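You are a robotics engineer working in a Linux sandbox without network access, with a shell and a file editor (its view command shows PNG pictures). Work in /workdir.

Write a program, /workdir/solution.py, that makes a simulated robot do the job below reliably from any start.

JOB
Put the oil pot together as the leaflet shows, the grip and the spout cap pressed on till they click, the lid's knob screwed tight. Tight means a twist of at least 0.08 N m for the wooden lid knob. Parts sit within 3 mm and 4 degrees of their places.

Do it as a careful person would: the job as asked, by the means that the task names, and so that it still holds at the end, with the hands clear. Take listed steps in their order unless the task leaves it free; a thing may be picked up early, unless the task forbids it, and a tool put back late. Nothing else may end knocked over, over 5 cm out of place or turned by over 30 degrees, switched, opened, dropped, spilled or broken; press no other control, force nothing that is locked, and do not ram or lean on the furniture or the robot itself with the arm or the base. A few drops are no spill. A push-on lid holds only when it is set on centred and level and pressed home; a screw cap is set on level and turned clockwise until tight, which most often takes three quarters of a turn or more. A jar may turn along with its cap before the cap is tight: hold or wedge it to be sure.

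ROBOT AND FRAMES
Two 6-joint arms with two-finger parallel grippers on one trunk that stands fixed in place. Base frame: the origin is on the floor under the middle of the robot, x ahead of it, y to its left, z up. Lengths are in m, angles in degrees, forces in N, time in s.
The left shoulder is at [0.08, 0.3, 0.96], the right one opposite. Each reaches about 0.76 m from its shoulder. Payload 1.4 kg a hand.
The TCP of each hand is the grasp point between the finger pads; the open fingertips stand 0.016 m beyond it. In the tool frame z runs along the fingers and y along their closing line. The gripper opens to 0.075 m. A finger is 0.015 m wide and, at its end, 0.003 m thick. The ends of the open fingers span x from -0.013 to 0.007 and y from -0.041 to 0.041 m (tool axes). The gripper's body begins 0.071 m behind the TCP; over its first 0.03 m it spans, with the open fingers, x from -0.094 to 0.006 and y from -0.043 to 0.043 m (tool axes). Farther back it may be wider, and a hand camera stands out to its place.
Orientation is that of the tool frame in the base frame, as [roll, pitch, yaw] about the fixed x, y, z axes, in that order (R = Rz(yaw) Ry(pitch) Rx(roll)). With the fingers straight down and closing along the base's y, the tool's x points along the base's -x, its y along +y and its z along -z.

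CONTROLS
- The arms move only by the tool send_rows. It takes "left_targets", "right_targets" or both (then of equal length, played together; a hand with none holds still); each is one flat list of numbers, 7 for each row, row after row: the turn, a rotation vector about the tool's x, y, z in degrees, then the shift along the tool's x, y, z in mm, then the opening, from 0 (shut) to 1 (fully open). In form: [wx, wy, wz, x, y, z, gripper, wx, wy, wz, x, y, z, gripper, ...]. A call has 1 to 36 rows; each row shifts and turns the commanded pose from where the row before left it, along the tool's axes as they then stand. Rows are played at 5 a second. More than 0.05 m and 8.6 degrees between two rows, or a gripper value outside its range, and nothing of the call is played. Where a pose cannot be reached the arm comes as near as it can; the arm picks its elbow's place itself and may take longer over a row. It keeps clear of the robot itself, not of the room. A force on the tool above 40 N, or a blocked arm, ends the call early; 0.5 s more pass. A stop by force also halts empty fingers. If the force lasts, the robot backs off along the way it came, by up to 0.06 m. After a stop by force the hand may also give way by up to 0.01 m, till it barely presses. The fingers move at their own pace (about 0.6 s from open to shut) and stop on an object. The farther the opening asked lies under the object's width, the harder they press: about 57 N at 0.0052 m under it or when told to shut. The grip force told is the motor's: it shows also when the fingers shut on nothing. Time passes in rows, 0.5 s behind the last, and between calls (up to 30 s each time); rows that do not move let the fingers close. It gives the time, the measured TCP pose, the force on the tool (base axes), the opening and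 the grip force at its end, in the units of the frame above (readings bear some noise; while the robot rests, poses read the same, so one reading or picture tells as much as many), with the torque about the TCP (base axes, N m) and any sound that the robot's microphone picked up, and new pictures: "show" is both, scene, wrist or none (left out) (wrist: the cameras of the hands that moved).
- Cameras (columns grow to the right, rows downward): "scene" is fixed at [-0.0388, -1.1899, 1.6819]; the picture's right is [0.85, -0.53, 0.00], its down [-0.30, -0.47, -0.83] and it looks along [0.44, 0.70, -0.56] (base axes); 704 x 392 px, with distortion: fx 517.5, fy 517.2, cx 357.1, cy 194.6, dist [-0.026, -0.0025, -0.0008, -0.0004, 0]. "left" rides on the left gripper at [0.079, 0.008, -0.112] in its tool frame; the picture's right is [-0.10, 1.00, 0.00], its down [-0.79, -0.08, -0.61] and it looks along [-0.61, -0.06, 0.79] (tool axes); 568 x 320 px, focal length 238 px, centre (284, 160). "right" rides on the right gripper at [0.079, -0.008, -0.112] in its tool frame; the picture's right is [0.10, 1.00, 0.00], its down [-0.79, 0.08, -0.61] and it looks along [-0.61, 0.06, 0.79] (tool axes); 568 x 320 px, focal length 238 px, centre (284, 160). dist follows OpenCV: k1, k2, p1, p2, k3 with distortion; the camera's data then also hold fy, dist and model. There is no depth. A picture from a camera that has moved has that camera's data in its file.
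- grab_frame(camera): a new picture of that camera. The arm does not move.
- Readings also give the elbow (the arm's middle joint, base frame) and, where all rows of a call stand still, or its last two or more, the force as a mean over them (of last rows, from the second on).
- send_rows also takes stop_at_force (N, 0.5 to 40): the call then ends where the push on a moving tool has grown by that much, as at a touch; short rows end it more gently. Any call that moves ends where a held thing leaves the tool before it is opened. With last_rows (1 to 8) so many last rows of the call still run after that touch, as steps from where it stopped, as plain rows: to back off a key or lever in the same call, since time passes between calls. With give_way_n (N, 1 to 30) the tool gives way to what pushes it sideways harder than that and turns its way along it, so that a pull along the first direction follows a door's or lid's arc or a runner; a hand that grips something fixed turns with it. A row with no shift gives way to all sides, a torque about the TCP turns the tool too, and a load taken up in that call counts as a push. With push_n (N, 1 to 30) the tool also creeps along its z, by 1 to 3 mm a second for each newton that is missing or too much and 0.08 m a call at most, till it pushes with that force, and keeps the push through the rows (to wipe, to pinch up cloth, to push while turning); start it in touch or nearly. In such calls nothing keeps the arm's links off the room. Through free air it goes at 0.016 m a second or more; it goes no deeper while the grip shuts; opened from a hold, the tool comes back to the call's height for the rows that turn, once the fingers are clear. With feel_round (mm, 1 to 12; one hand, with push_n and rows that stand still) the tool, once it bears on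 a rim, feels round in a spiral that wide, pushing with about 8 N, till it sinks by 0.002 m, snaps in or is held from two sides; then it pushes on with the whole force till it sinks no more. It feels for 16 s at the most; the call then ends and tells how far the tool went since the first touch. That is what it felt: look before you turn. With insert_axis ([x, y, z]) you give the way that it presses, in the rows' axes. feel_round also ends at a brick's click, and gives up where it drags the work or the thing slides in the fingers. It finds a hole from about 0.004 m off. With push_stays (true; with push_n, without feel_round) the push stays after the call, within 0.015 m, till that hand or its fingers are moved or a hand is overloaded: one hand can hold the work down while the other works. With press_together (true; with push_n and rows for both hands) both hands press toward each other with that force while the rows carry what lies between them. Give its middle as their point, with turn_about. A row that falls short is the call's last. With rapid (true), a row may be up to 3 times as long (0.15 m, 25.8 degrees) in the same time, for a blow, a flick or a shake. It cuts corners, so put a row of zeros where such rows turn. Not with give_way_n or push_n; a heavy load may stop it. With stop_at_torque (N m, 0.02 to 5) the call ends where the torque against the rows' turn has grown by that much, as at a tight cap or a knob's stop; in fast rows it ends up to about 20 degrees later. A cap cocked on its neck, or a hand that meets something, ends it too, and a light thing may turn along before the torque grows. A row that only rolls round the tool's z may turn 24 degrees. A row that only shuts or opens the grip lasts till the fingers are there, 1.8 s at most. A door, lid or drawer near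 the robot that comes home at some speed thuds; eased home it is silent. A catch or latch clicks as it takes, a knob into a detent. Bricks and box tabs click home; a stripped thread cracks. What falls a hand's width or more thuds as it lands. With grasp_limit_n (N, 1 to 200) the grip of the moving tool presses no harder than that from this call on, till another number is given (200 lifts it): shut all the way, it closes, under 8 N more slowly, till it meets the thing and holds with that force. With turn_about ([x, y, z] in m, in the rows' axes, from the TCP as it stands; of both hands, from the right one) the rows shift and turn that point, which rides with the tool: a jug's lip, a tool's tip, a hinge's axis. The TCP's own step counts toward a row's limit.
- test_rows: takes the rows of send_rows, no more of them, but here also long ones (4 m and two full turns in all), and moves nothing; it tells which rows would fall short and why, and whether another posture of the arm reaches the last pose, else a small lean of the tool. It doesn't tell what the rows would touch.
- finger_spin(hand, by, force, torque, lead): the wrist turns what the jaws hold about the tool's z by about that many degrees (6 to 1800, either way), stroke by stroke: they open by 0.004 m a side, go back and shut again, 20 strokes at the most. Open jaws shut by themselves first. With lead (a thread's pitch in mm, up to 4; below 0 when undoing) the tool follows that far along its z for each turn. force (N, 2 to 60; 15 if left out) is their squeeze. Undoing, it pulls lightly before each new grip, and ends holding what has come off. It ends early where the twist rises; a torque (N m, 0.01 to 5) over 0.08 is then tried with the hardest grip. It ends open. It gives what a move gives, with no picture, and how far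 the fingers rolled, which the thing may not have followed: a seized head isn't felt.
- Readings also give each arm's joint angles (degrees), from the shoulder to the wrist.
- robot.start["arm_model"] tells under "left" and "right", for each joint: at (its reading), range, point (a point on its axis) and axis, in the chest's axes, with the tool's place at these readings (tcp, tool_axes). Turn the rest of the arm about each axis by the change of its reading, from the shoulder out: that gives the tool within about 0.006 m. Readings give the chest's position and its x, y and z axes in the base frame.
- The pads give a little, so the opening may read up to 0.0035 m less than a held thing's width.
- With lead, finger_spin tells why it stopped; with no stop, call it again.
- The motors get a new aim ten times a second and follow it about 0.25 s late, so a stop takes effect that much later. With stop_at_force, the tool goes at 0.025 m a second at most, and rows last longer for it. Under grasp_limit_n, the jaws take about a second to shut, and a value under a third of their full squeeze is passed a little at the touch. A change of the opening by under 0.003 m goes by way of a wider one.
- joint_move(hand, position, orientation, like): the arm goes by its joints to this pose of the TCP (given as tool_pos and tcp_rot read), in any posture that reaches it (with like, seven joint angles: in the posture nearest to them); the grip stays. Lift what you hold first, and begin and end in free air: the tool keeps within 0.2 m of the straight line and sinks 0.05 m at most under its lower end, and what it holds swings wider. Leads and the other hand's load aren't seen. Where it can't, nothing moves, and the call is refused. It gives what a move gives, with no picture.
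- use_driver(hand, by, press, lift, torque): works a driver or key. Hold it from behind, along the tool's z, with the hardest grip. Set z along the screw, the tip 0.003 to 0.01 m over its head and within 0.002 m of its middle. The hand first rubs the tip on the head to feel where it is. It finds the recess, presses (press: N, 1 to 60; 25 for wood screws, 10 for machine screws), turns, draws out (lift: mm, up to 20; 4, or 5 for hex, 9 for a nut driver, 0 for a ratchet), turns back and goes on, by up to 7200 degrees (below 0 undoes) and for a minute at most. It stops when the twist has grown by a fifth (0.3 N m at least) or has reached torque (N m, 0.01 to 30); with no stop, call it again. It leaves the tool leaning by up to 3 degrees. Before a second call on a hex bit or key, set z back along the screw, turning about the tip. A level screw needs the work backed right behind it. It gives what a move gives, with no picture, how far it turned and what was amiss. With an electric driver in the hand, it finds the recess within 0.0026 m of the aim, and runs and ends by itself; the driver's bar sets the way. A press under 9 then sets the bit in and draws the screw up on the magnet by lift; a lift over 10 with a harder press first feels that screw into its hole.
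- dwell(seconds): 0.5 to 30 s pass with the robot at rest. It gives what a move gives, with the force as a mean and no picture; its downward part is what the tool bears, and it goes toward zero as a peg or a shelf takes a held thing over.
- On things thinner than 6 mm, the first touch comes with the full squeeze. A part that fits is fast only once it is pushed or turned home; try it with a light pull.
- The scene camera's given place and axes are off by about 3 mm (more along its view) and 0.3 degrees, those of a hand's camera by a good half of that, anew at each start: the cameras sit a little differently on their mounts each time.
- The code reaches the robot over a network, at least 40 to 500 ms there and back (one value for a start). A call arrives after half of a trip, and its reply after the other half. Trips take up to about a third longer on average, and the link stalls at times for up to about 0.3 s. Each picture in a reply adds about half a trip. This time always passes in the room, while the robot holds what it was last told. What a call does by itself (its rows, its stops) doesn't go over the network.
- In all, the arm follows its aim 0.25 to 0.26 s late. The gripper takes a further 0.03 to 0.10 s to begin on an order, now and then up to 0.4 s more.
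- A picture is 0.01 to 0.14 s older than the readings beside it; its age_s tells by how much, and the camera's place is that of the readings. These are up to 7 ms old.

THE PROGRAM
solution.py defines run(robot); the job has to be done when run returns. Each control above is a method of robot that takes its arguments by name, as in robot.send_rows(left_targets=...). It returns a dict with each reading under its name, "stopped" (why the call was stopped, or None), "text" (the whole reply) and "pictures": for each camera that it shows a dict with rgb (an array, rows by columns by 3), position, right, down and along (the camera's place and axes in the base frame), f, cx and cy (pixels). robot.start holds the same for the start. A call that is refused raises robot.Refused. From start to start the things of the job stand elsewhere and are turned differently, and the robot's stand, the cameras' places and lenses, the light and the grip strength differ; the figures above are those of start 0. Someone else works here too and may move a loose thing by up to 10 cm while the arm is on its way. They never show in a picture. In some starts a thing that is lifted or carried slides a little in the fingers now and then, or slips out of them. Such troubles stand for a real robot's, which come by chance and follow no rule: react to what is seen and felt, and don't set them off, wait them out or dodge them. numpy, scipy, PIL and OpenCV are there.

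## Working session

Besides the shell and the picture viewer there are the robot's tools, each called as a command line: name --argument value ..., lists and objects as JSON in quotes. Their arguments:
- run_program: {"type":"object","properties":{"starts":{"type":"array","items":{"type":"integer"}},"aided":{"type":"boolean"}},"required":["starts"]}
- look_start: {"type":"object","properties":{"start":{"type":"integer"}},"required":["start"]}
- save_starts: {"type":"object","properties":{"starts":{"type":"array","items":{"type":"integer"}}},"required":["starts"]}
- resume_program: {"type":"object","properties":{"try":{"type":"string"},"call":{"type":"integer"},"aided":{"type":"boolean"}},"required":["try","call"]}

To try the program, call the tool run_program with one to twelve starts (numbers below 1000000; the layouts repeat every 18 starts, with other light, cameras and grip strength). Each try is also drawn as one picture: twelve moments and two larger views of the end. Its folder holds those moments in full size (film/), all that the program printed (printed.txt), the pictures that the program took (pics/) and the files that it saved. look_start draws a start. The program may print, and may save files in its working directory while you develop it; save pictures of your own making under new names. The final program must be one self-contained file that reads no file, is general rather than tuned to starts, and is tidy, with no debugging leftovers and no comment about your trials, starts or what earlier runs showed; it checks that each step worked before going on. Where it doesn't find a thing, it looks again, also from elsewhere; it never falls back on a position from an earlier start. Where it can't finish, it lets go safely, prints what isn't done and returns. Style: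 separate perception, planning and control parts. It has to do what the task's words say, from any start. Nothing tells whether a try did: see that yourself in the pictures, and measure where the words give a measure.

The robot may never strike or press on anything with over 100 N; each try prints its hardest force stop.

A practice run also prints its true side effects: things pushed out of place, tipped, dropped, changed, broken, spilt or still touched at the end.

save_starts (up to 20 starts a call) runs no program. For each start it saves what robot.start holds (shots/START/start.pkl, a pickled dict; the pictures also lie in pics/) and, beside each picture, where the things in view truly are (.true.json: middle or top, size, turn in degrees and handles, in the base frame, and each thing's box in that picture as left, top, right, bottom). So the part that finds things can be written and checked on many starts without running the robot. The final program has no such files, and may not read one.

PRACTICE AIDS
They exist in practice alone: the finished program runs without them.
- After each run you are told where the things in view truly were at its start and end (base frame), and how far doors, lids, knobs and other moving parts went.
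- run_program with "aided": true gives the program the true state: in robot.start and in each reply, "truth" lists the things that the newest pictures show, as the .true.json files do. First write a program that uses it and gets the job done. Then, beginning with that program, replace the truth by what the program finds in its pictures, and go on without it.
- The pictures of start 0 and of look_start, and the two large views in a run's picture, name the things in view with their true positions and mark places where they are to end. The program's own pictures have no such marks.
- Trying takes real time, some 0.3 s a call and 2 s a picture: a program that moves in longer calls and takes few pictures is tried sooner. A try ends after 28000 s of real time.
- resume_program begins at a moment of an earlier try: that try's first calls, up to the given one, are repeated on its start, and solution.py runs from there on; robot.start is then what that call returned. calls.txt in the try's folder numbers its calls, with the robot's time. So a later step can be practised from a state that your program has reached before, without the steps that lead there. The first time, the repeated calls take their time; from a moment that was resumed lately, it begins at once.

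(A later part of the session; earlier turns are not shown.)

View /workdir/pics/m.png

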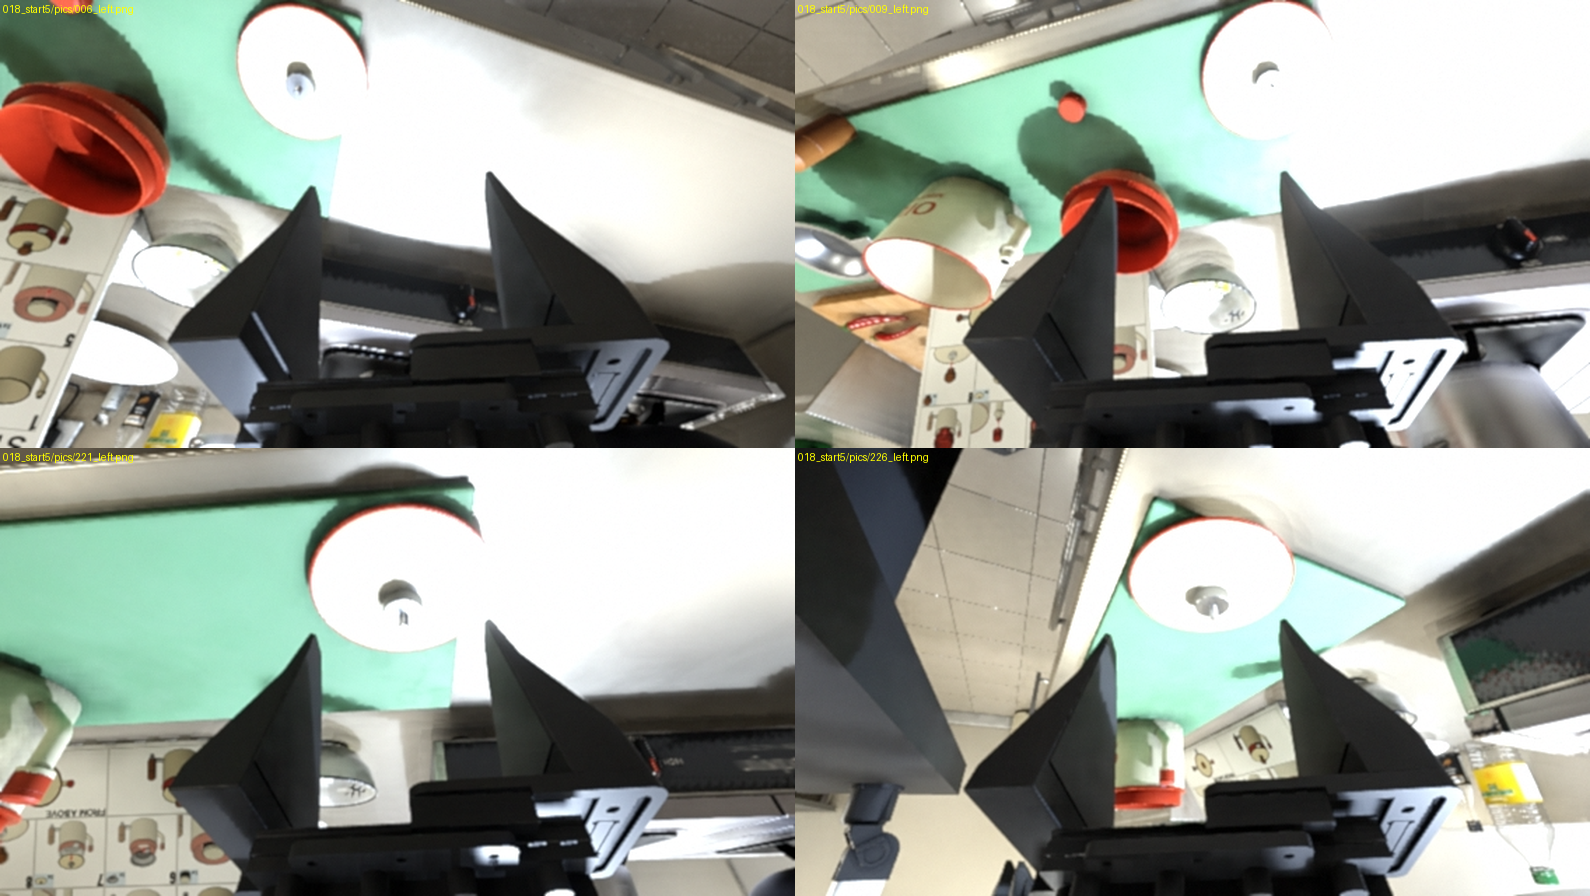

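```bash
cd /workdir && for s in 3 6 7; do grep -v -E "travel" runs/018_start$s/trace.txt | sed -n '/SLIDE pot/,/turn pot/p' | cut -c1-170; done; grep -v -E "travel|look|fingers|backoff|CHECK|search" runs/018_start6/trace.txt | sed -n '/SLID pot/,$p' | cut -c1-330 | head -34
```

```text
[95 171s 274r] SLIDE pot [513.8  -9.6 787.9]
[98 181s 285r] look 25 left pot+.93/184/1.0/.9/3 cup+1.00/70/.0/.0/0 cart+.89/50/1.0/.9/0 grip+.99/117/1.0/1.0/3 knob+.79/37/1.0/1.0/0 cap+1.00/20/1.0/.5/0
[100 183s 288r] look 26 left pot+.86/174/1.0/.9/3 cup+1.00/87/.0/.0/1 cart+.88/49/1.0/.9/0 grip+.98/116/1.0/1.0/0 knob+.72/34/1.0/1.0/0 cap+1.00/19/1.0/.4/0
[105 189s 294r]   sink -0.7 -0.7,-0.7,9.4 L3 F3 | -0.3,-0.8,5.5 L4 F0 | -0.5,-0.6,1.7 L3 F1 | -0.3,-0.4,-0.7 L2 F0
[105 189s 294r]   settle left [ 0.3  0.4  0.7  0.  -0.2  0. ]
[106 191s 297r]   fingers left 0.0 -> 26.8 32.6
[107 194s 302r]   settle left [-21.5 -15.8  -3.8  -0.7   2.5  -2.4]
[109 196s 306r]   fingers left 37.8 -> 37.9 0.1
[110 198s 309r] SLID pot [503.7  -8.6 787.9]
[110 198s 309r] SEEK pot
[112 203s 318r] look 27 scene pot+.91/21/.9/.5/1 cart+.85/52/1.0/1.0/0 stra+.83/52/1.0/1.0/0 knob+.88/15/.9/.8/0 lid+.63/24/1.0/.6/0
[112 203s 318r] found pot err[-2.1 -5.4 -0.1] tilt 0.0/0 yaw -4.2
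[112 203s 319r]   turn pot True 1 [14.1  2. ] err[-2.8 -5.3 -0.1] tilt 0.0/0 yaw 1.8
[61 125s 188r] SLIDE pot [535.7 -33.9 787.9]
[63 131s 195r] look 17 right pot+.92/155/.9/.6/0 cup+.97/100/1.0/.9/1 grip+1.00/105/1.0/1.0/0 cap+1.00/21/1.0/.4/1 lid+.58/57/1.0/1.0/2
[65 133s 198r] look 18 right pot+.94/138/.9/.6/1 cup+.97/95/1.0/.9/2 grip+1.00/108/1.0/1.0/0 cap+1.00/22/1.0/.4/0 lid+.57/56/1.0/1.0/1
[70 139s 204r]   sink -0.3 0.2,0.4,10.1 L4 F2 | 0.4,0.9,4.9 L4 F1 | -0.6,0.3,1.5 L3 F1 | -0.3,0.2,-0.3 L3 F1
[70 139s 204r]   settle right [ 0.3 -0.2  0.3 -0.  -0.   0. ]
[71 140s 206r]   fingers right 0.0 -> 26.8 37.2
[73 143s 212r]   settle right [-12.4  -2.5  -0.8  -0.5   1.7   0.2]
[75 146s 217r]   fingers right 37.8 -> 38.0 0.0
[76 148s 218r] SLID pot [510.7 -37.9 788. ]
[76 148s 218r] SEEK pot
[78 155s 226r] look 19 scene pot+.92/97/.9/1.0/1 cup+1.00/60/1.0/1.0/0 cart+.97/56/1.0/1.0/0 stra+1.00/38/1.0/1.0/0 knob+1.00/24/1.0/1.0/0 cap+1.00/19/.9/1.0/0 lid+.63/32
[78 155s 226r] found pot err[-0.5  0.6 -0. ] tilt 0.1/0 yaw -0.9
[78 155s 227r]   turn pot True 1 [34.7  2. ] err[-0.5  0.3 -0. ] tilt 0.1/0 yaw 2.1
[58 122s 202r] SLIDE pot [499.3  49.2 788.1]
[60 128s 209r] look 17 right pot+.81/137/1.0/.7/1 cup+.88/23/1.0/.1/3 grip+.80/86/1.0/1.0/1
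[62 130s 212r] look 18 right pot+.80/132/1.0/.7/0 cup+.83/20/1.0/.1/2 grip+.83/90/1.0/1.0/0
[66 134s 216r]   sink -0.5 -0.2,-1.1,9.4 L3 F0 | 1.2,0.4,6.1 L5 F3 | -1.9,-0.4,-0.5 L1 F-3
[70 138s 221r]   settle right [ 1.6  0.3  1.7  0.1 -0.4 -0.1]
[71 139s 224r]   fingers right 0.0 -> 26.8 37.1
[73 143s 231r]   settle right [-11.7   6.2  -2.2   0.4   1.6   1.6]
[75 145s 235r]   fingers right 37.8 -> 37.5 0.1
[76 147s 237r] SLID pot [476.5  49.4 788.1]
[76 147s 237r] SEEK pot
[78 152s 245r] look 19 scene pot+.93/88/.9/1.0/11 cup+.86/49/1.0/1.0/0 cart+.95/55/1.0/1.0/0 stra+1.00/46/1.0/1.0/0 knob+.89/16/1.0/1.0/0 cap+1.00/14/.8/1.0/0 lid+.80/32/
[78 152s 245r] found pot err[ 0.3 -0.4  0.1] tilt 0.0/0 yaw 6.2
[78 152s 245r]   turn pot True 1 [44.   5.5] err[-0.4 -0.3  0.1] tilt 0.0/0 yaw 0.2
[76 148s 218r] SLID pot [510.7 -37.9 788. ]
[76 148s 218r] SEEK pot
[78 155s 226r] found pot err[-0.5  0.6 -0. ] tilt 0.1/0 yaw -0.9
[78 155s 227r]   turn pot True 1 [34.7  2. ] err[-0.5  0.3 -0. ] tilt 0.1/0 yaw 2.1
[87 171s 244r]   sink -1.1 -0.1,1.4,7.9 L2 F3 | -0.1,1.0,4.2 L2 F1 | 0.3,0.8,2.8 L3 F1 | -0.7,-0.1,-1.1 L1 F1
[87 171s 244r]   settle right [ 0.7  0.1  1.1  0.1 -0.3  0.2]
[90 177s 256r] took cap right lean 40 err[-0.   0.4 -0.3] tilt 0.8/0
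[96 192s 281r]   settle right [ 0.2  0.4 -0.4  0.1 -0.2 -0.1]
[98 194s 286r]   settle right [ 0.3  0.  -0.3  0.2 -0.4 -0.1]
[98 194s 286r] lined cap err[-0.1  2.2  0.3] tilt 0.5/0 pot err[-1.   0.9 -0.1] tilt 0.1/0 yaw 0.6 ['right', 'left']
[106 201s 301r]   sink 4.4 0.6,0.2,16.0 L1 F0 | 0.6,-0.1,8.2 L-1 F0 | 0.6,-0.1,5.6 L0 F-2 | 0.9,0.7,5.2 L3 F1 | 1.0,0.6,5.1 L5 F3 | 1.0,0.1,4.6 L7 F0 | 0.8,1.3,4.6 L10 F2 | 1.6,0.8,4.4 L13 F5
[115 209s 322r]   TEXT {} stopped in row 4 (right hand): the arm was blocked (hand on something outside); the commanded pose is now the measured one
[115 211s 322r] SETBACK <run_path>.Setback: stopped in row 4 (right hand): the arm was blocked (hand on something outside); the commanded pose is now the measured one
[123 230s 358r]   settle right [ 2.6  1.5  5.2  0.7 -0.9  0. ]
[125 232s 362r]   settle right [ 4.1 -0.8  5.8  0.6 -1.1  0.2]
[125 232s 362r] lined cap err[-0.8  0.9  0.1] tilt 1.3/0 pot err[-2.8  2.4 -0.1] tilt 0.1/0 yaw -8.5 ['right', 'left']
[130 236s 372r]   sink 12.6 -0.2,0.3,14.8 L-8 F2 | 1.1,0.7,14.4 L-3 F3 | 3.0,1.2,13.2 L2 F5 | 1.8,0.9,13.0 L8 F1 | 2.1,1.0,12.6 L14 F3
[130 236s 372r] SETBACK <run_path>.Setback: the cap does not go on
[139 255s 404r]   settle right [ 3.5 -1.   4.6  4.5 -4.5 -2. ]
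[141 257s 410r]   settle right [ 4.3  0.4  5.1  4.  -4.  -1.7]
[141 257s 410r] lined cap err[-1.7  0.9 -1.1] tilt 5.6/5 pot err[-1.6  3.1 -0.1] tilt 0.1/0 yaw -12.7 ['right', 'left']
[155 269s 433r]   sink 0.7 0.5,0.4,3.1 L-2 F1 | 0.5,0.6,2.7 L0 F2 | 1.2,0.8,2.2 L2 F1 | 1.8,0.7,1.1 L3 F2 | 1.9,-0.2,1.4 L4 F1 | 2.1,0.0,1.3 L5 F4 | 2.5,-0.4,1.1 L7 F2 | 2.6,0.5,1.6 L10 F3 | 2.4,0.4,0.7 L12 F4
[161 274s 449r]   TEXT {} stopped in row 5 (right hand): the arm was blocked (hand on something outside); the commanded pose is now the measured one
[161 276s 449r] SETBACK <run_path>.Setback: stopped in row 5 (right hand): the arm was blocked (hand on something outside); the commanded pose is now the measured one
[168 294s 480r]   settle right [ 3.5 -1.3  2.7  2.1 -1.6 -0.3]
[171 296s 488r]   settle right [ 3.2  1.4  4.7 -1.1 -0.4  0. ]
[171 296s 488r] lined cap err[-1.1  1.9 -1.4] tilt 1.3/10 pot err[-2.   3.6 -0.1] tilt 0.1/0 yaw -14.8 ['right', 'left']
[177 302s 497r]   sink 0.3 -1.6,-1.3,15.8 L-10 F1 | 0.6,-0.5,11.5 L-8 F2 | 0.4,-0.8,6.5 L-8 F0 | -0.0,-0.9,2.3 L-9 F0 | -0.1,-0.3,1.0 L-8 F3 | 0.1,-0.4,0.3 L-8 F-1
[178 303s 500r] SETBACK <run_path>.Setback: the cap did not click
[190 328s 543r]   settle right [ 0.7 -0.2 -0.5 -0.1  0.  -0.1]
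[195 333s 556r]   settle right [-0.6  0.3 -0.6  0.   0.1  0.2]
[195 333s 556r] lined cap err[-0.7  2.1 -0.4] tilt 0.1/8 pot err[-1.6  2.9 -0.1] tilt 0.1/0 yaw -13.1 ['right', 'left']
[201 338s 564r]   sink 0.6 0.5,1.0,18.2 L10 F1 | 0.1,0.7,10.7 L8 F0 | -1.1,0.2,3.9 L7 F0 | 0.1,0.6,1.9 L8 F2 | 0.3,1.3,1.0 L10 F2 | 0.4,1.5,0.6 L12 F4
[208 345s 579r] SETBACK <run_path>.Setback: the cap did not click
```

```bash
cd /workdir && cat dev/calls.py; cat dev/ov.py
```

```text
exec(open('/workdir/dev/off.py').read())
np.set_printoptions(suppress=True,linewidth=220,precision=1)
def aims(run):
    L,_=pickle.load(open(f'/workdir/runs/{run}/spy.pkl','rb'))
    ck=L[0].get('ck'); S=ck['start'] if ck else L[0]
    CH={h:Chain(S,h) for h in HANDS}; A={h:ck['arms'][h][0] if ck else read_hand(S,h).pose for h in HANDS}
    for r in L:
        if r['call']=='send_rows':
            h=[k for k in r['args'] if 'targets' in k][0][:-8]; R=np.reshape(r['args'][h+'_targets'],(-1,7))
            for row in R: A[h]=A[h]@step_to_pose(np.r_[row[3:6]*MM,row[:3]*DEG])
            rd=read_hand(r,h)
            if r['stopped'] or 'out of reach' in r['text']: A[h]=rd.pose
            yield r,h,R,rd,A[h],CH[h]
if __name__=='__main__':
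  for r,h,R,rd,A,ch in aims(sys.argv[1]):
    if int(sys.argv[2])<=r['n']<=int(sys.argv[3]):
        print(r['n'],h[0],len(R),'pos',(rd.pose[:3,3]*1000).round(),'lag',(rd.pose-A)[:3,3]*1000,'q',rd.joints/DEG,'q-aim',(ch.solve(rd.pose)-ch.solve(A))[:4]/DEG,'F',rd.force.round(),'w',round(rd.opening*1000),'pic' if r.get('pictures') else '',(r['stopped'] or '')[:60])
exec(open('/workdir/dev/off.py').read())
def views(run):
    L,P=pickle.load(open(f'/workdir/runs/{run}/spy.pkl' if '/' not in run else run+'/spy.pkl','rb'))
    N={r['n']:r for r in L}; out={}
    for p in P:
        v=View(p['cam'],N[p['n']]['pictures'][p['cam']],None); h=Hull.__new__(Hull); h.planes,h.first=p['arms'][:2]
        out[p['i']]=(v,p['P'],(h,p['arms'][2]))
    return out
if __name__=='__main__':
    V=views(sys.argv[1]); ims=[]
    for a in sys.argv[2:]:
        i,*n=a.split(':'); v,P,arms=V[int(i)]; raw='raw' in n; n=[k for k in n if k!='raw']
        S=3 if n else 1.4
        im=overlay(v,[(SHAPES[k],T) for k,T in P.items()],S,[arms]) if not raw else cv2.resize(v.rgb.astype(np.uint8),None,fx=S,fy=S,interpolation=cv2.INTER_CUBIC)
        if n:
            c=v.project(apply(P[n[0]],UP*SHAPES[n[0]].height/2))*S; x=int(np.clip(c[0]-320,0,im.shape[1]-640)); y=int(np.clip(c[1]-260,0,im.shape[0]-520)); im=im[y:y+520,x:x+640]
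        im=np.ascontiguousarray(im[::-1,::-1] if v.camera!='scene' else im); cv2.putText(im,a,(5,20),0,0.7,(255,0,255),2); ims.append(im)
    save(ims,'ov.png',3 if ims[0].shape[1]<700 and len(ims)>4 else 2)
```

```bash
cd /workdir && export OMP_NUM_THREADS=1; python dev/calls.py 018_start6 71 74 | cut -c1-200;  python dev/calls.py 018_start6 98 132 | cut -c1-200; grep -E "^\[(11[6-9]|12[0-5]) " runs/018_start6/trace.txt | grep look | cut -c1-200; for s in 2 3 4 5 7 10 11 13 14 16 17; do grep -E "  press " runs/018_start$s/trace.txt | sed "s/^/$s /" | cut -c1-250; done
```

```text
71 r 2 pos [438. -28. 865.] lag [0.3 1.2 1.8] q [ 37.2  37.5  80.8  42.9 100.7  26.2] q-aim [ 0.1 -0.2  0.  -0.2] F [1. 1. 1.] w 27  
72 r 9 pos [414. -33. 865.] lag [11.5  3.5  2.1] q [ 39.   31.3  91.2  37.2 102.   27.7] q-aim [-0.3  0.4 -0.6 -2.1] F [5. 2. 1.] w 27  
73 r 1 pos [410. -32. 866.] lag [14.1  4.6  2.6] q [ 39.3  30.8  91.8  37.2 102.   28.1] q-aim [-0.3  0.4 -0.8 -2.5] F [7. 4. 0.] w 27  
74 r 2 pos [412. -33. 865.] lag [ 2.2 -0.6  0.9] q [ 39.1  30.9  91.8  37.2 102.3  28.1] q-aim [-0.1 -0.  -0.2 -0.1] F [-5. -5. -3.] w 27  
98 l 1 pos [ 450.   58. 1013.] lag [0.8 2.4 0.2] q [31.4 10.6 94.2 30.5 88.6 -0.9] q-aim [-0.3  0.1 -0.2  0.4] F [-1.  1. -1.] w 75 pic 
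99 r 1 pos [588. -37. 904.] lag [0.1 0.4 0.6] q [27.4 48.  60.7 30.7 94.3  4.1] q-aim [ 0.   0.5 -1.3  1.2] F [0. 0. 0.] w 21  
100 r 1 pos [588. -37. 896.] lag [ 0.3  0.2 -1.2] q [27.4 47.9 62.9 28.4 94.2  4. ] q-aim [ 0.   0.4 -0.6  0.4] F [3. 1. 0.] w 21  
101 r 1 pos [589. -38. 894.] lag [ 1.4 -1.1  0.3] q [27.2 47.9 63.4 27.8 94.1  4. ] q-aim [-0.2  0.3 -0.7  0.5] F [-11.  -4.  -2.] w 21  
102 r 1 pos [589. -36. 893.] lag [1.5 0.8 2.8] q [27.4 47.8 63.8 27.2 94.3  4.1] q-aim [ 0.   0.1 -0.7  0.3] F [2. 2. 1.] w 21  
103 r 1 pos [589. -37. 893.] lag [2.1 1.1 5.3] q [27.4 47.6 64.4 26.5 94.3  4.1] q-aim [ 0.1 -0.3 -0.3 -0.2] F [4. 2. 3.] w 21  
104 r 1 pos [589. -38. 893.] lag [ 3.4 -0.2  7.4] q [27.2 47.8 64.  27.  94.1  3.9] q-aim [-0.1 -0.3 -0.7  0.1] F [-11.  -4.   0.] w 21  
105 r 1 pos [589. -36. 893.] lag [ 2.9  2.1 10.4] q [27.4 47.8 64.  26.9 94.3  3.9] q-aim [ 0.1 -0.4 -1.3  0.6] F [-4. -3.  2.] w 21  
106 r 1 pos [589. -36. 892.] lag [ 3.9  2.1 13.2] q [27.4 47.8 64.2 26.6 94.2  3.9] q-aim [ 0.1 -0.5 -1.4  0.7] F [2. 2. 5.] w 21  
107 r 1 pos [589. -36. 892.] lag [ 6.1  2.8 18.3] q [27.4 47.8 64.2 26.7 94.3  4. ] q-aim [ 0.  -1.3 -0.6 -0.6] F [-7. -4.  2.] w 21  
108 r 2 pos [589. -37. 892.] lag [10.2  4.2 27.4] q [27.4 47.9 64.  26.8 94.2  4. ] q-aim [-0.  -1.8 -1.2 -0.8] F [1. 0. 6.] w 21  
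109 r 2 pos [589. -36. 891.] lag [13.9  6.3 36. ] q [27.4 48.2 63.6 27.2 94.2  4. ] q-aim [ 0.  -2.2 -2.  -0.7] F [-1. -1.  6.] w 21  
110 r 1 pos [590. -36. 890.] lag [18.7  8.6 43.9] q [27.4 48.2 64.  26.3 94.3  4. ] q-aim [ 0.  -2.8 -2.1 -1.7] F [3. 1. 9.] w 21  
111 r 1 pos [592. -34. 888.] lag [25.  11.8 50.9] q [27.4 48.6 63.9 25.7 94.3  3.8] q-aim [ 0.1 -2.9 -2.7 -2.6] F [ 1.  0. 10.] w 21  
112 r 2 pos [595. -33. 887.] lag [33.5 15.3 61.8] q [27.4 48.7 64.3 24.3 94.2  3.7] q-aim [ 0.  -3.6 -2.9 -4.3] F [ 6.  3. 11.] w 21  
113 r 2 pos [598. -33. 884.] lag [45.2 19.8 76. ] q [27.3 49.2 64.4 23.2 94.2  3.9] q-aim [-0.1 -4.5 -3.4 -6.2] F [-0. -1. 12.] w 21  
114 r 3 pos [601. -30. 881.] lag [60.8 28.2 94.6] q [27.2 49.8 64.4 22.  93.8  4.6] q-aim [-0.2 -5.4 -4.8 -8. ] F [-8. -6. 13.] w 21  
115 r 4 pos [609. -26. 888.] lag [0. 0. 0.] q [26.8 49.5 65.  18.7 92.3  5.3] q-aim [0. 0. 0. 0.] F [4. 1. 1.] w 21  stopped in row 4 (right hand): the arm was blocked (hand on 
116 r 5 pos [598. -30. 897.] lag [-11.7  -4.  -15.9] q [26.9 49.  61.7 26.2 92.2  5.3] q-aim [0.2 0.6 0.5 2.8] F [-12.  -6.  -3.] w 21  
117 l 24 pos [ 291.  382. 1001.] lag [1.6 0.4 0.7] q [-19.5  -2.8 101.8  73.8  90.1  -0.5] q-aim [ 0.1  0.2 -0.4 -0. ] F [4. 1. 2.] w 75  
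118 r 7 pos [582. -37. 916.] lag [-5.1 -2.2 -9.7] q [ 30.1  50.9  51.6  41.4 107.1  19.9] q-aim [ 0.   0.8 -0.2  1.5] F [-0. -1. -1.] w 21  
119 r 1 pos [582. -37. 916.] lag [-5.1 -2.2 -9.7] q [ 30.1  50.9  51.6  41.4 107.1  19.9] q-aim [ 0.   0.8 -0.2  1.5] F [-0. -0. -0.] w 21 pic 
120 l 20 pos [ 476.   96. 1012.] lag [-2.8  4.2  0.1] q [ 21.3  14.1  89.4  35.2  71.4 -19.2] q-aim [-0.3 -0.5  0.2  0.9] F [-4.  1. -1.] w 75  
121 l 1 pos [ 476.   96. 1012.] lag [-2.8  4.2  0.1] q [ 21.3  14.1  89.4  35.2  71.4 -19.2] q-aim [-0.3 -0.5  0.2  0.9] F [-2.  1. -1.] w 75 pic 
122 r 4 pos [589. -39. 904.] lag [-5.7  1.9 -9.4] q [ 29.6  50.5  55.8  35.8 107.   18.6] q-aim [ 0.5  1.4 -1.4  2.3] F [7. 5. 2.] w 21  
123 r 1 pos [592. -43. 904.] lag [ -6.7  -0.2 -13.4] q [ 29.2  49.6  57.8  33.5 107.1  18.6] q-aim [ 0.4  1.4 -0.8  2.2] F [2. 0. 0.] w 21  
124 r 1 pos [592. -43. 904.] lag [ -6.8  -0.1 -13.6] q [ 29.2  49.6  57.8  33.5 107.1  18.6] q-aim [ 0.4  1.5 -1.   2.4] F [ 2.  2. -0.] w 21 pic 
125 l 1 pos [ 476.   96. 1012.] lag [-2.7  4.1  0.3] q [ 21.3  14.1  89.3  35.2  71.4 -19.2] q-aim [-0.4 -0.5  0.3  0.8] F [-2.  1. -1.] w 75 pic 
126 r 1 pos [596. -43. 904.] lag [-5.9  0.1 -8.2] q [ 29.   49.2  59.2  31.3 106.9  18.5] q-aim [ 0.3  1.  -1.1  2.4] F [4. 2. 2.] w 21  
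127 r 1 pos [597. -43. 903.] lag [-5.1  0.7 -2.6] q [ 29.   48.8  60.5  29.6 106.9  18.5] q-aim [ 0.4  0.4 -0.8  2. ] F [4. 3. 3.] w 21  
128 r 1 pos [598. -42. 902.] lag [-2.7  1.6  2.3] q [ 29.   48.8  61.   28.5 106.8  18. ] q-aim [ 0.3  0.  -0.9  1.4] F [5. 4. 5.] w 21  
129 r 1 pos [596. -41. 902.] lag [-2.8  3.1  8.2] q [ 29.2  48.2  62.3  27.6 106.9  18. ] q-aim [ 0.5 -0.9 -0.1  0.6] F [-11.  -6.   1.] w 21  
130 r 1 pos [597. -42. 902.] lag [-1.3  2.2 13.7] q [ 29.   48.4  61.9  27.9 106.7  18. ] q-aim [ 0.4 -1.1 -0.8  1.3] F [-10.  -5.   3.] w 21  
131 l 1 pos [ 474.   99. 1011.] lag [-1.2  2.7  0.7] q [ 21.   14.1  89.4  35.9  71.5 -19.2] q-aim [-0.2 -0.2 -0.   0.6] F [ 6. -2.  3.] w 75  
132 r 2 pos [597. -41. 903.] lag [0.7 1.2 4. ] q [ 29.1  48.3  62.   27.7 106.8  18.1] q-aim [ 0.1 -0.3 -0.1 -0.1] F [-4. -2.  0.] w 21  
[119 221s 343r] look 27 right pot?.86/174/.0/.0/96 cup+.80/80/1.0/.3/3 cap+1.00/34/1.0/1.0/1
[121 227s 354r] look 28 left pot+.91/145/.9/.6/68 cup+1.00/22/.0/.0/5 grip+.67/33/1.0/.5/14 cap+1.00/14/1.0/.2/6
[124 231s 360r] look 29 right pot+.91/193/.0/.0/19 cup+.88/80/1.0/.1/5 cap+1.00/25/1.0/1.0/2
[125 232s 362r] look 30 left pot+.94/137/.9/.6/1 cup+1.00/21/.0/.0/0 grip+.65/32/1.0/.5/4 cap?.82/9/1.0/.1/-1
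2 [77 154s 246r]   press 
2 [118 213s 344r]   press 1.0,-0.5,4.1 L8 F2 | 1.0,-0.3,3.9 L12 F4 | 0.9,-0.3,3.6 L15 F5 | 1.1,0.0,3.5 L18 F7 | 0.8,0.3,2.1 L21 F8
3 [51 105s 171r]   press 
3 [90 165s 264r]   press 0.1,0.4,4.8 L11 F-1 | 0.1,-0.1,4.4 L16 F2 | 0.2,-0.5,4.0 L20 F6 | -0.1,0.1,4.2 L26 F9 | -0.7,0.4,2.8 L29 F10
4 [54 109s 174r]   press 
4 [103 186s 290r]   press 0.2,0.1,4.4 L13 F3 | 0.1,0.0,4.2 L20 F6 | 0.5,0.6,3.8 L26 F7 | 1.2,0.7,3.4 L32 F8 | 2.7,1.2,2.0 L36 F9 | 3.9,1.4,0.7 L43 F9
5 [49 108s 174r]   press 
5 [91 172s 277r]   press -0.3,-0.6,3.7 L11 F3 | -0.2,-0.1,3.3 L16 F3 | -0.3,-0.3,3.1 L21 F5 | -0.6,-0.9,2.2 L25 F6 | -0.6,-0.2,1.6 L29 F9
7 [50 104s 179r]   press 
7 [112 208s 337r]   press 3.4,-1.1,2.6 L15 F4 | 3.2,-1.2,1.0 L20 F5
10 [53 110s 181r]   press 
10 [142 301s 477r]   press 2.4,-0.5,3.6 L19 F3 | 2.2,-0.1,3.0 L28 F4 | 2.3,-0.6,2.5 L37 F6 | 3.3,-0.5,2.0 L46 F8 | 3.4,-0.1,0.8 L53 F7
11 [52 109s 171r]   press 
11 [114 200s 301r]   press 0.2,-0.5,4.2 L14 F5 | -0.0,-0.5,3.4 L20 F4 | -0.1,-0.6,2.9 L27 F3 | -0.3,0.1,1.2 L32 F5
13 [54 106s 173r]   press 
13 [93 161s 264r]   press 0.7,-0.4,4.4 L16 F5 | 0.4,-0.9,4.0 L23 F7 | 0.5,-0.2,3.2 L30 F8 | 0.1,-0.9,3.1 L38 F9 | -0.5,-0.8,1.7 L44 F10
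14 [48 108s 184r]   press 
14 [142 245s 427r]   press 0.4,0.5,4.6 L18 F3 | 0.7,0.1,4.1 L27 F4 | 1.1,0.2,3.5 L35 F3 | 2.0,1.2,2.9 L43 F10 | 2.7,2.3,2.0 L50 F9 | 3.7,6.2,-0.9 L59 F8 | 5.9,7.7,-3.7 L72 F10
16 [51 115s 183r]   press 0.8,0.6,3.7 L19 F4
16 [94 200s 304r]   press -0.3,-0.1,3.9 L12 F0 | -0.1,-1.1,4.1 L19 F8 | -0.5,-1.0,3.2 L24 F5 | -0.5,-0.7,2.9 L29 F8 | -0.8,-0.1,1.6 L34 F8
17 [52 107s 174r]   press 
17 [93 170s 273r]   press 0.7,0.2,4.5 L13 F3 | 0.8,0.4,3.8 L18 F4 | 0.5,0.2,3.8 L24 F6 | 0.5,0.7,2.6 L28 F10
```

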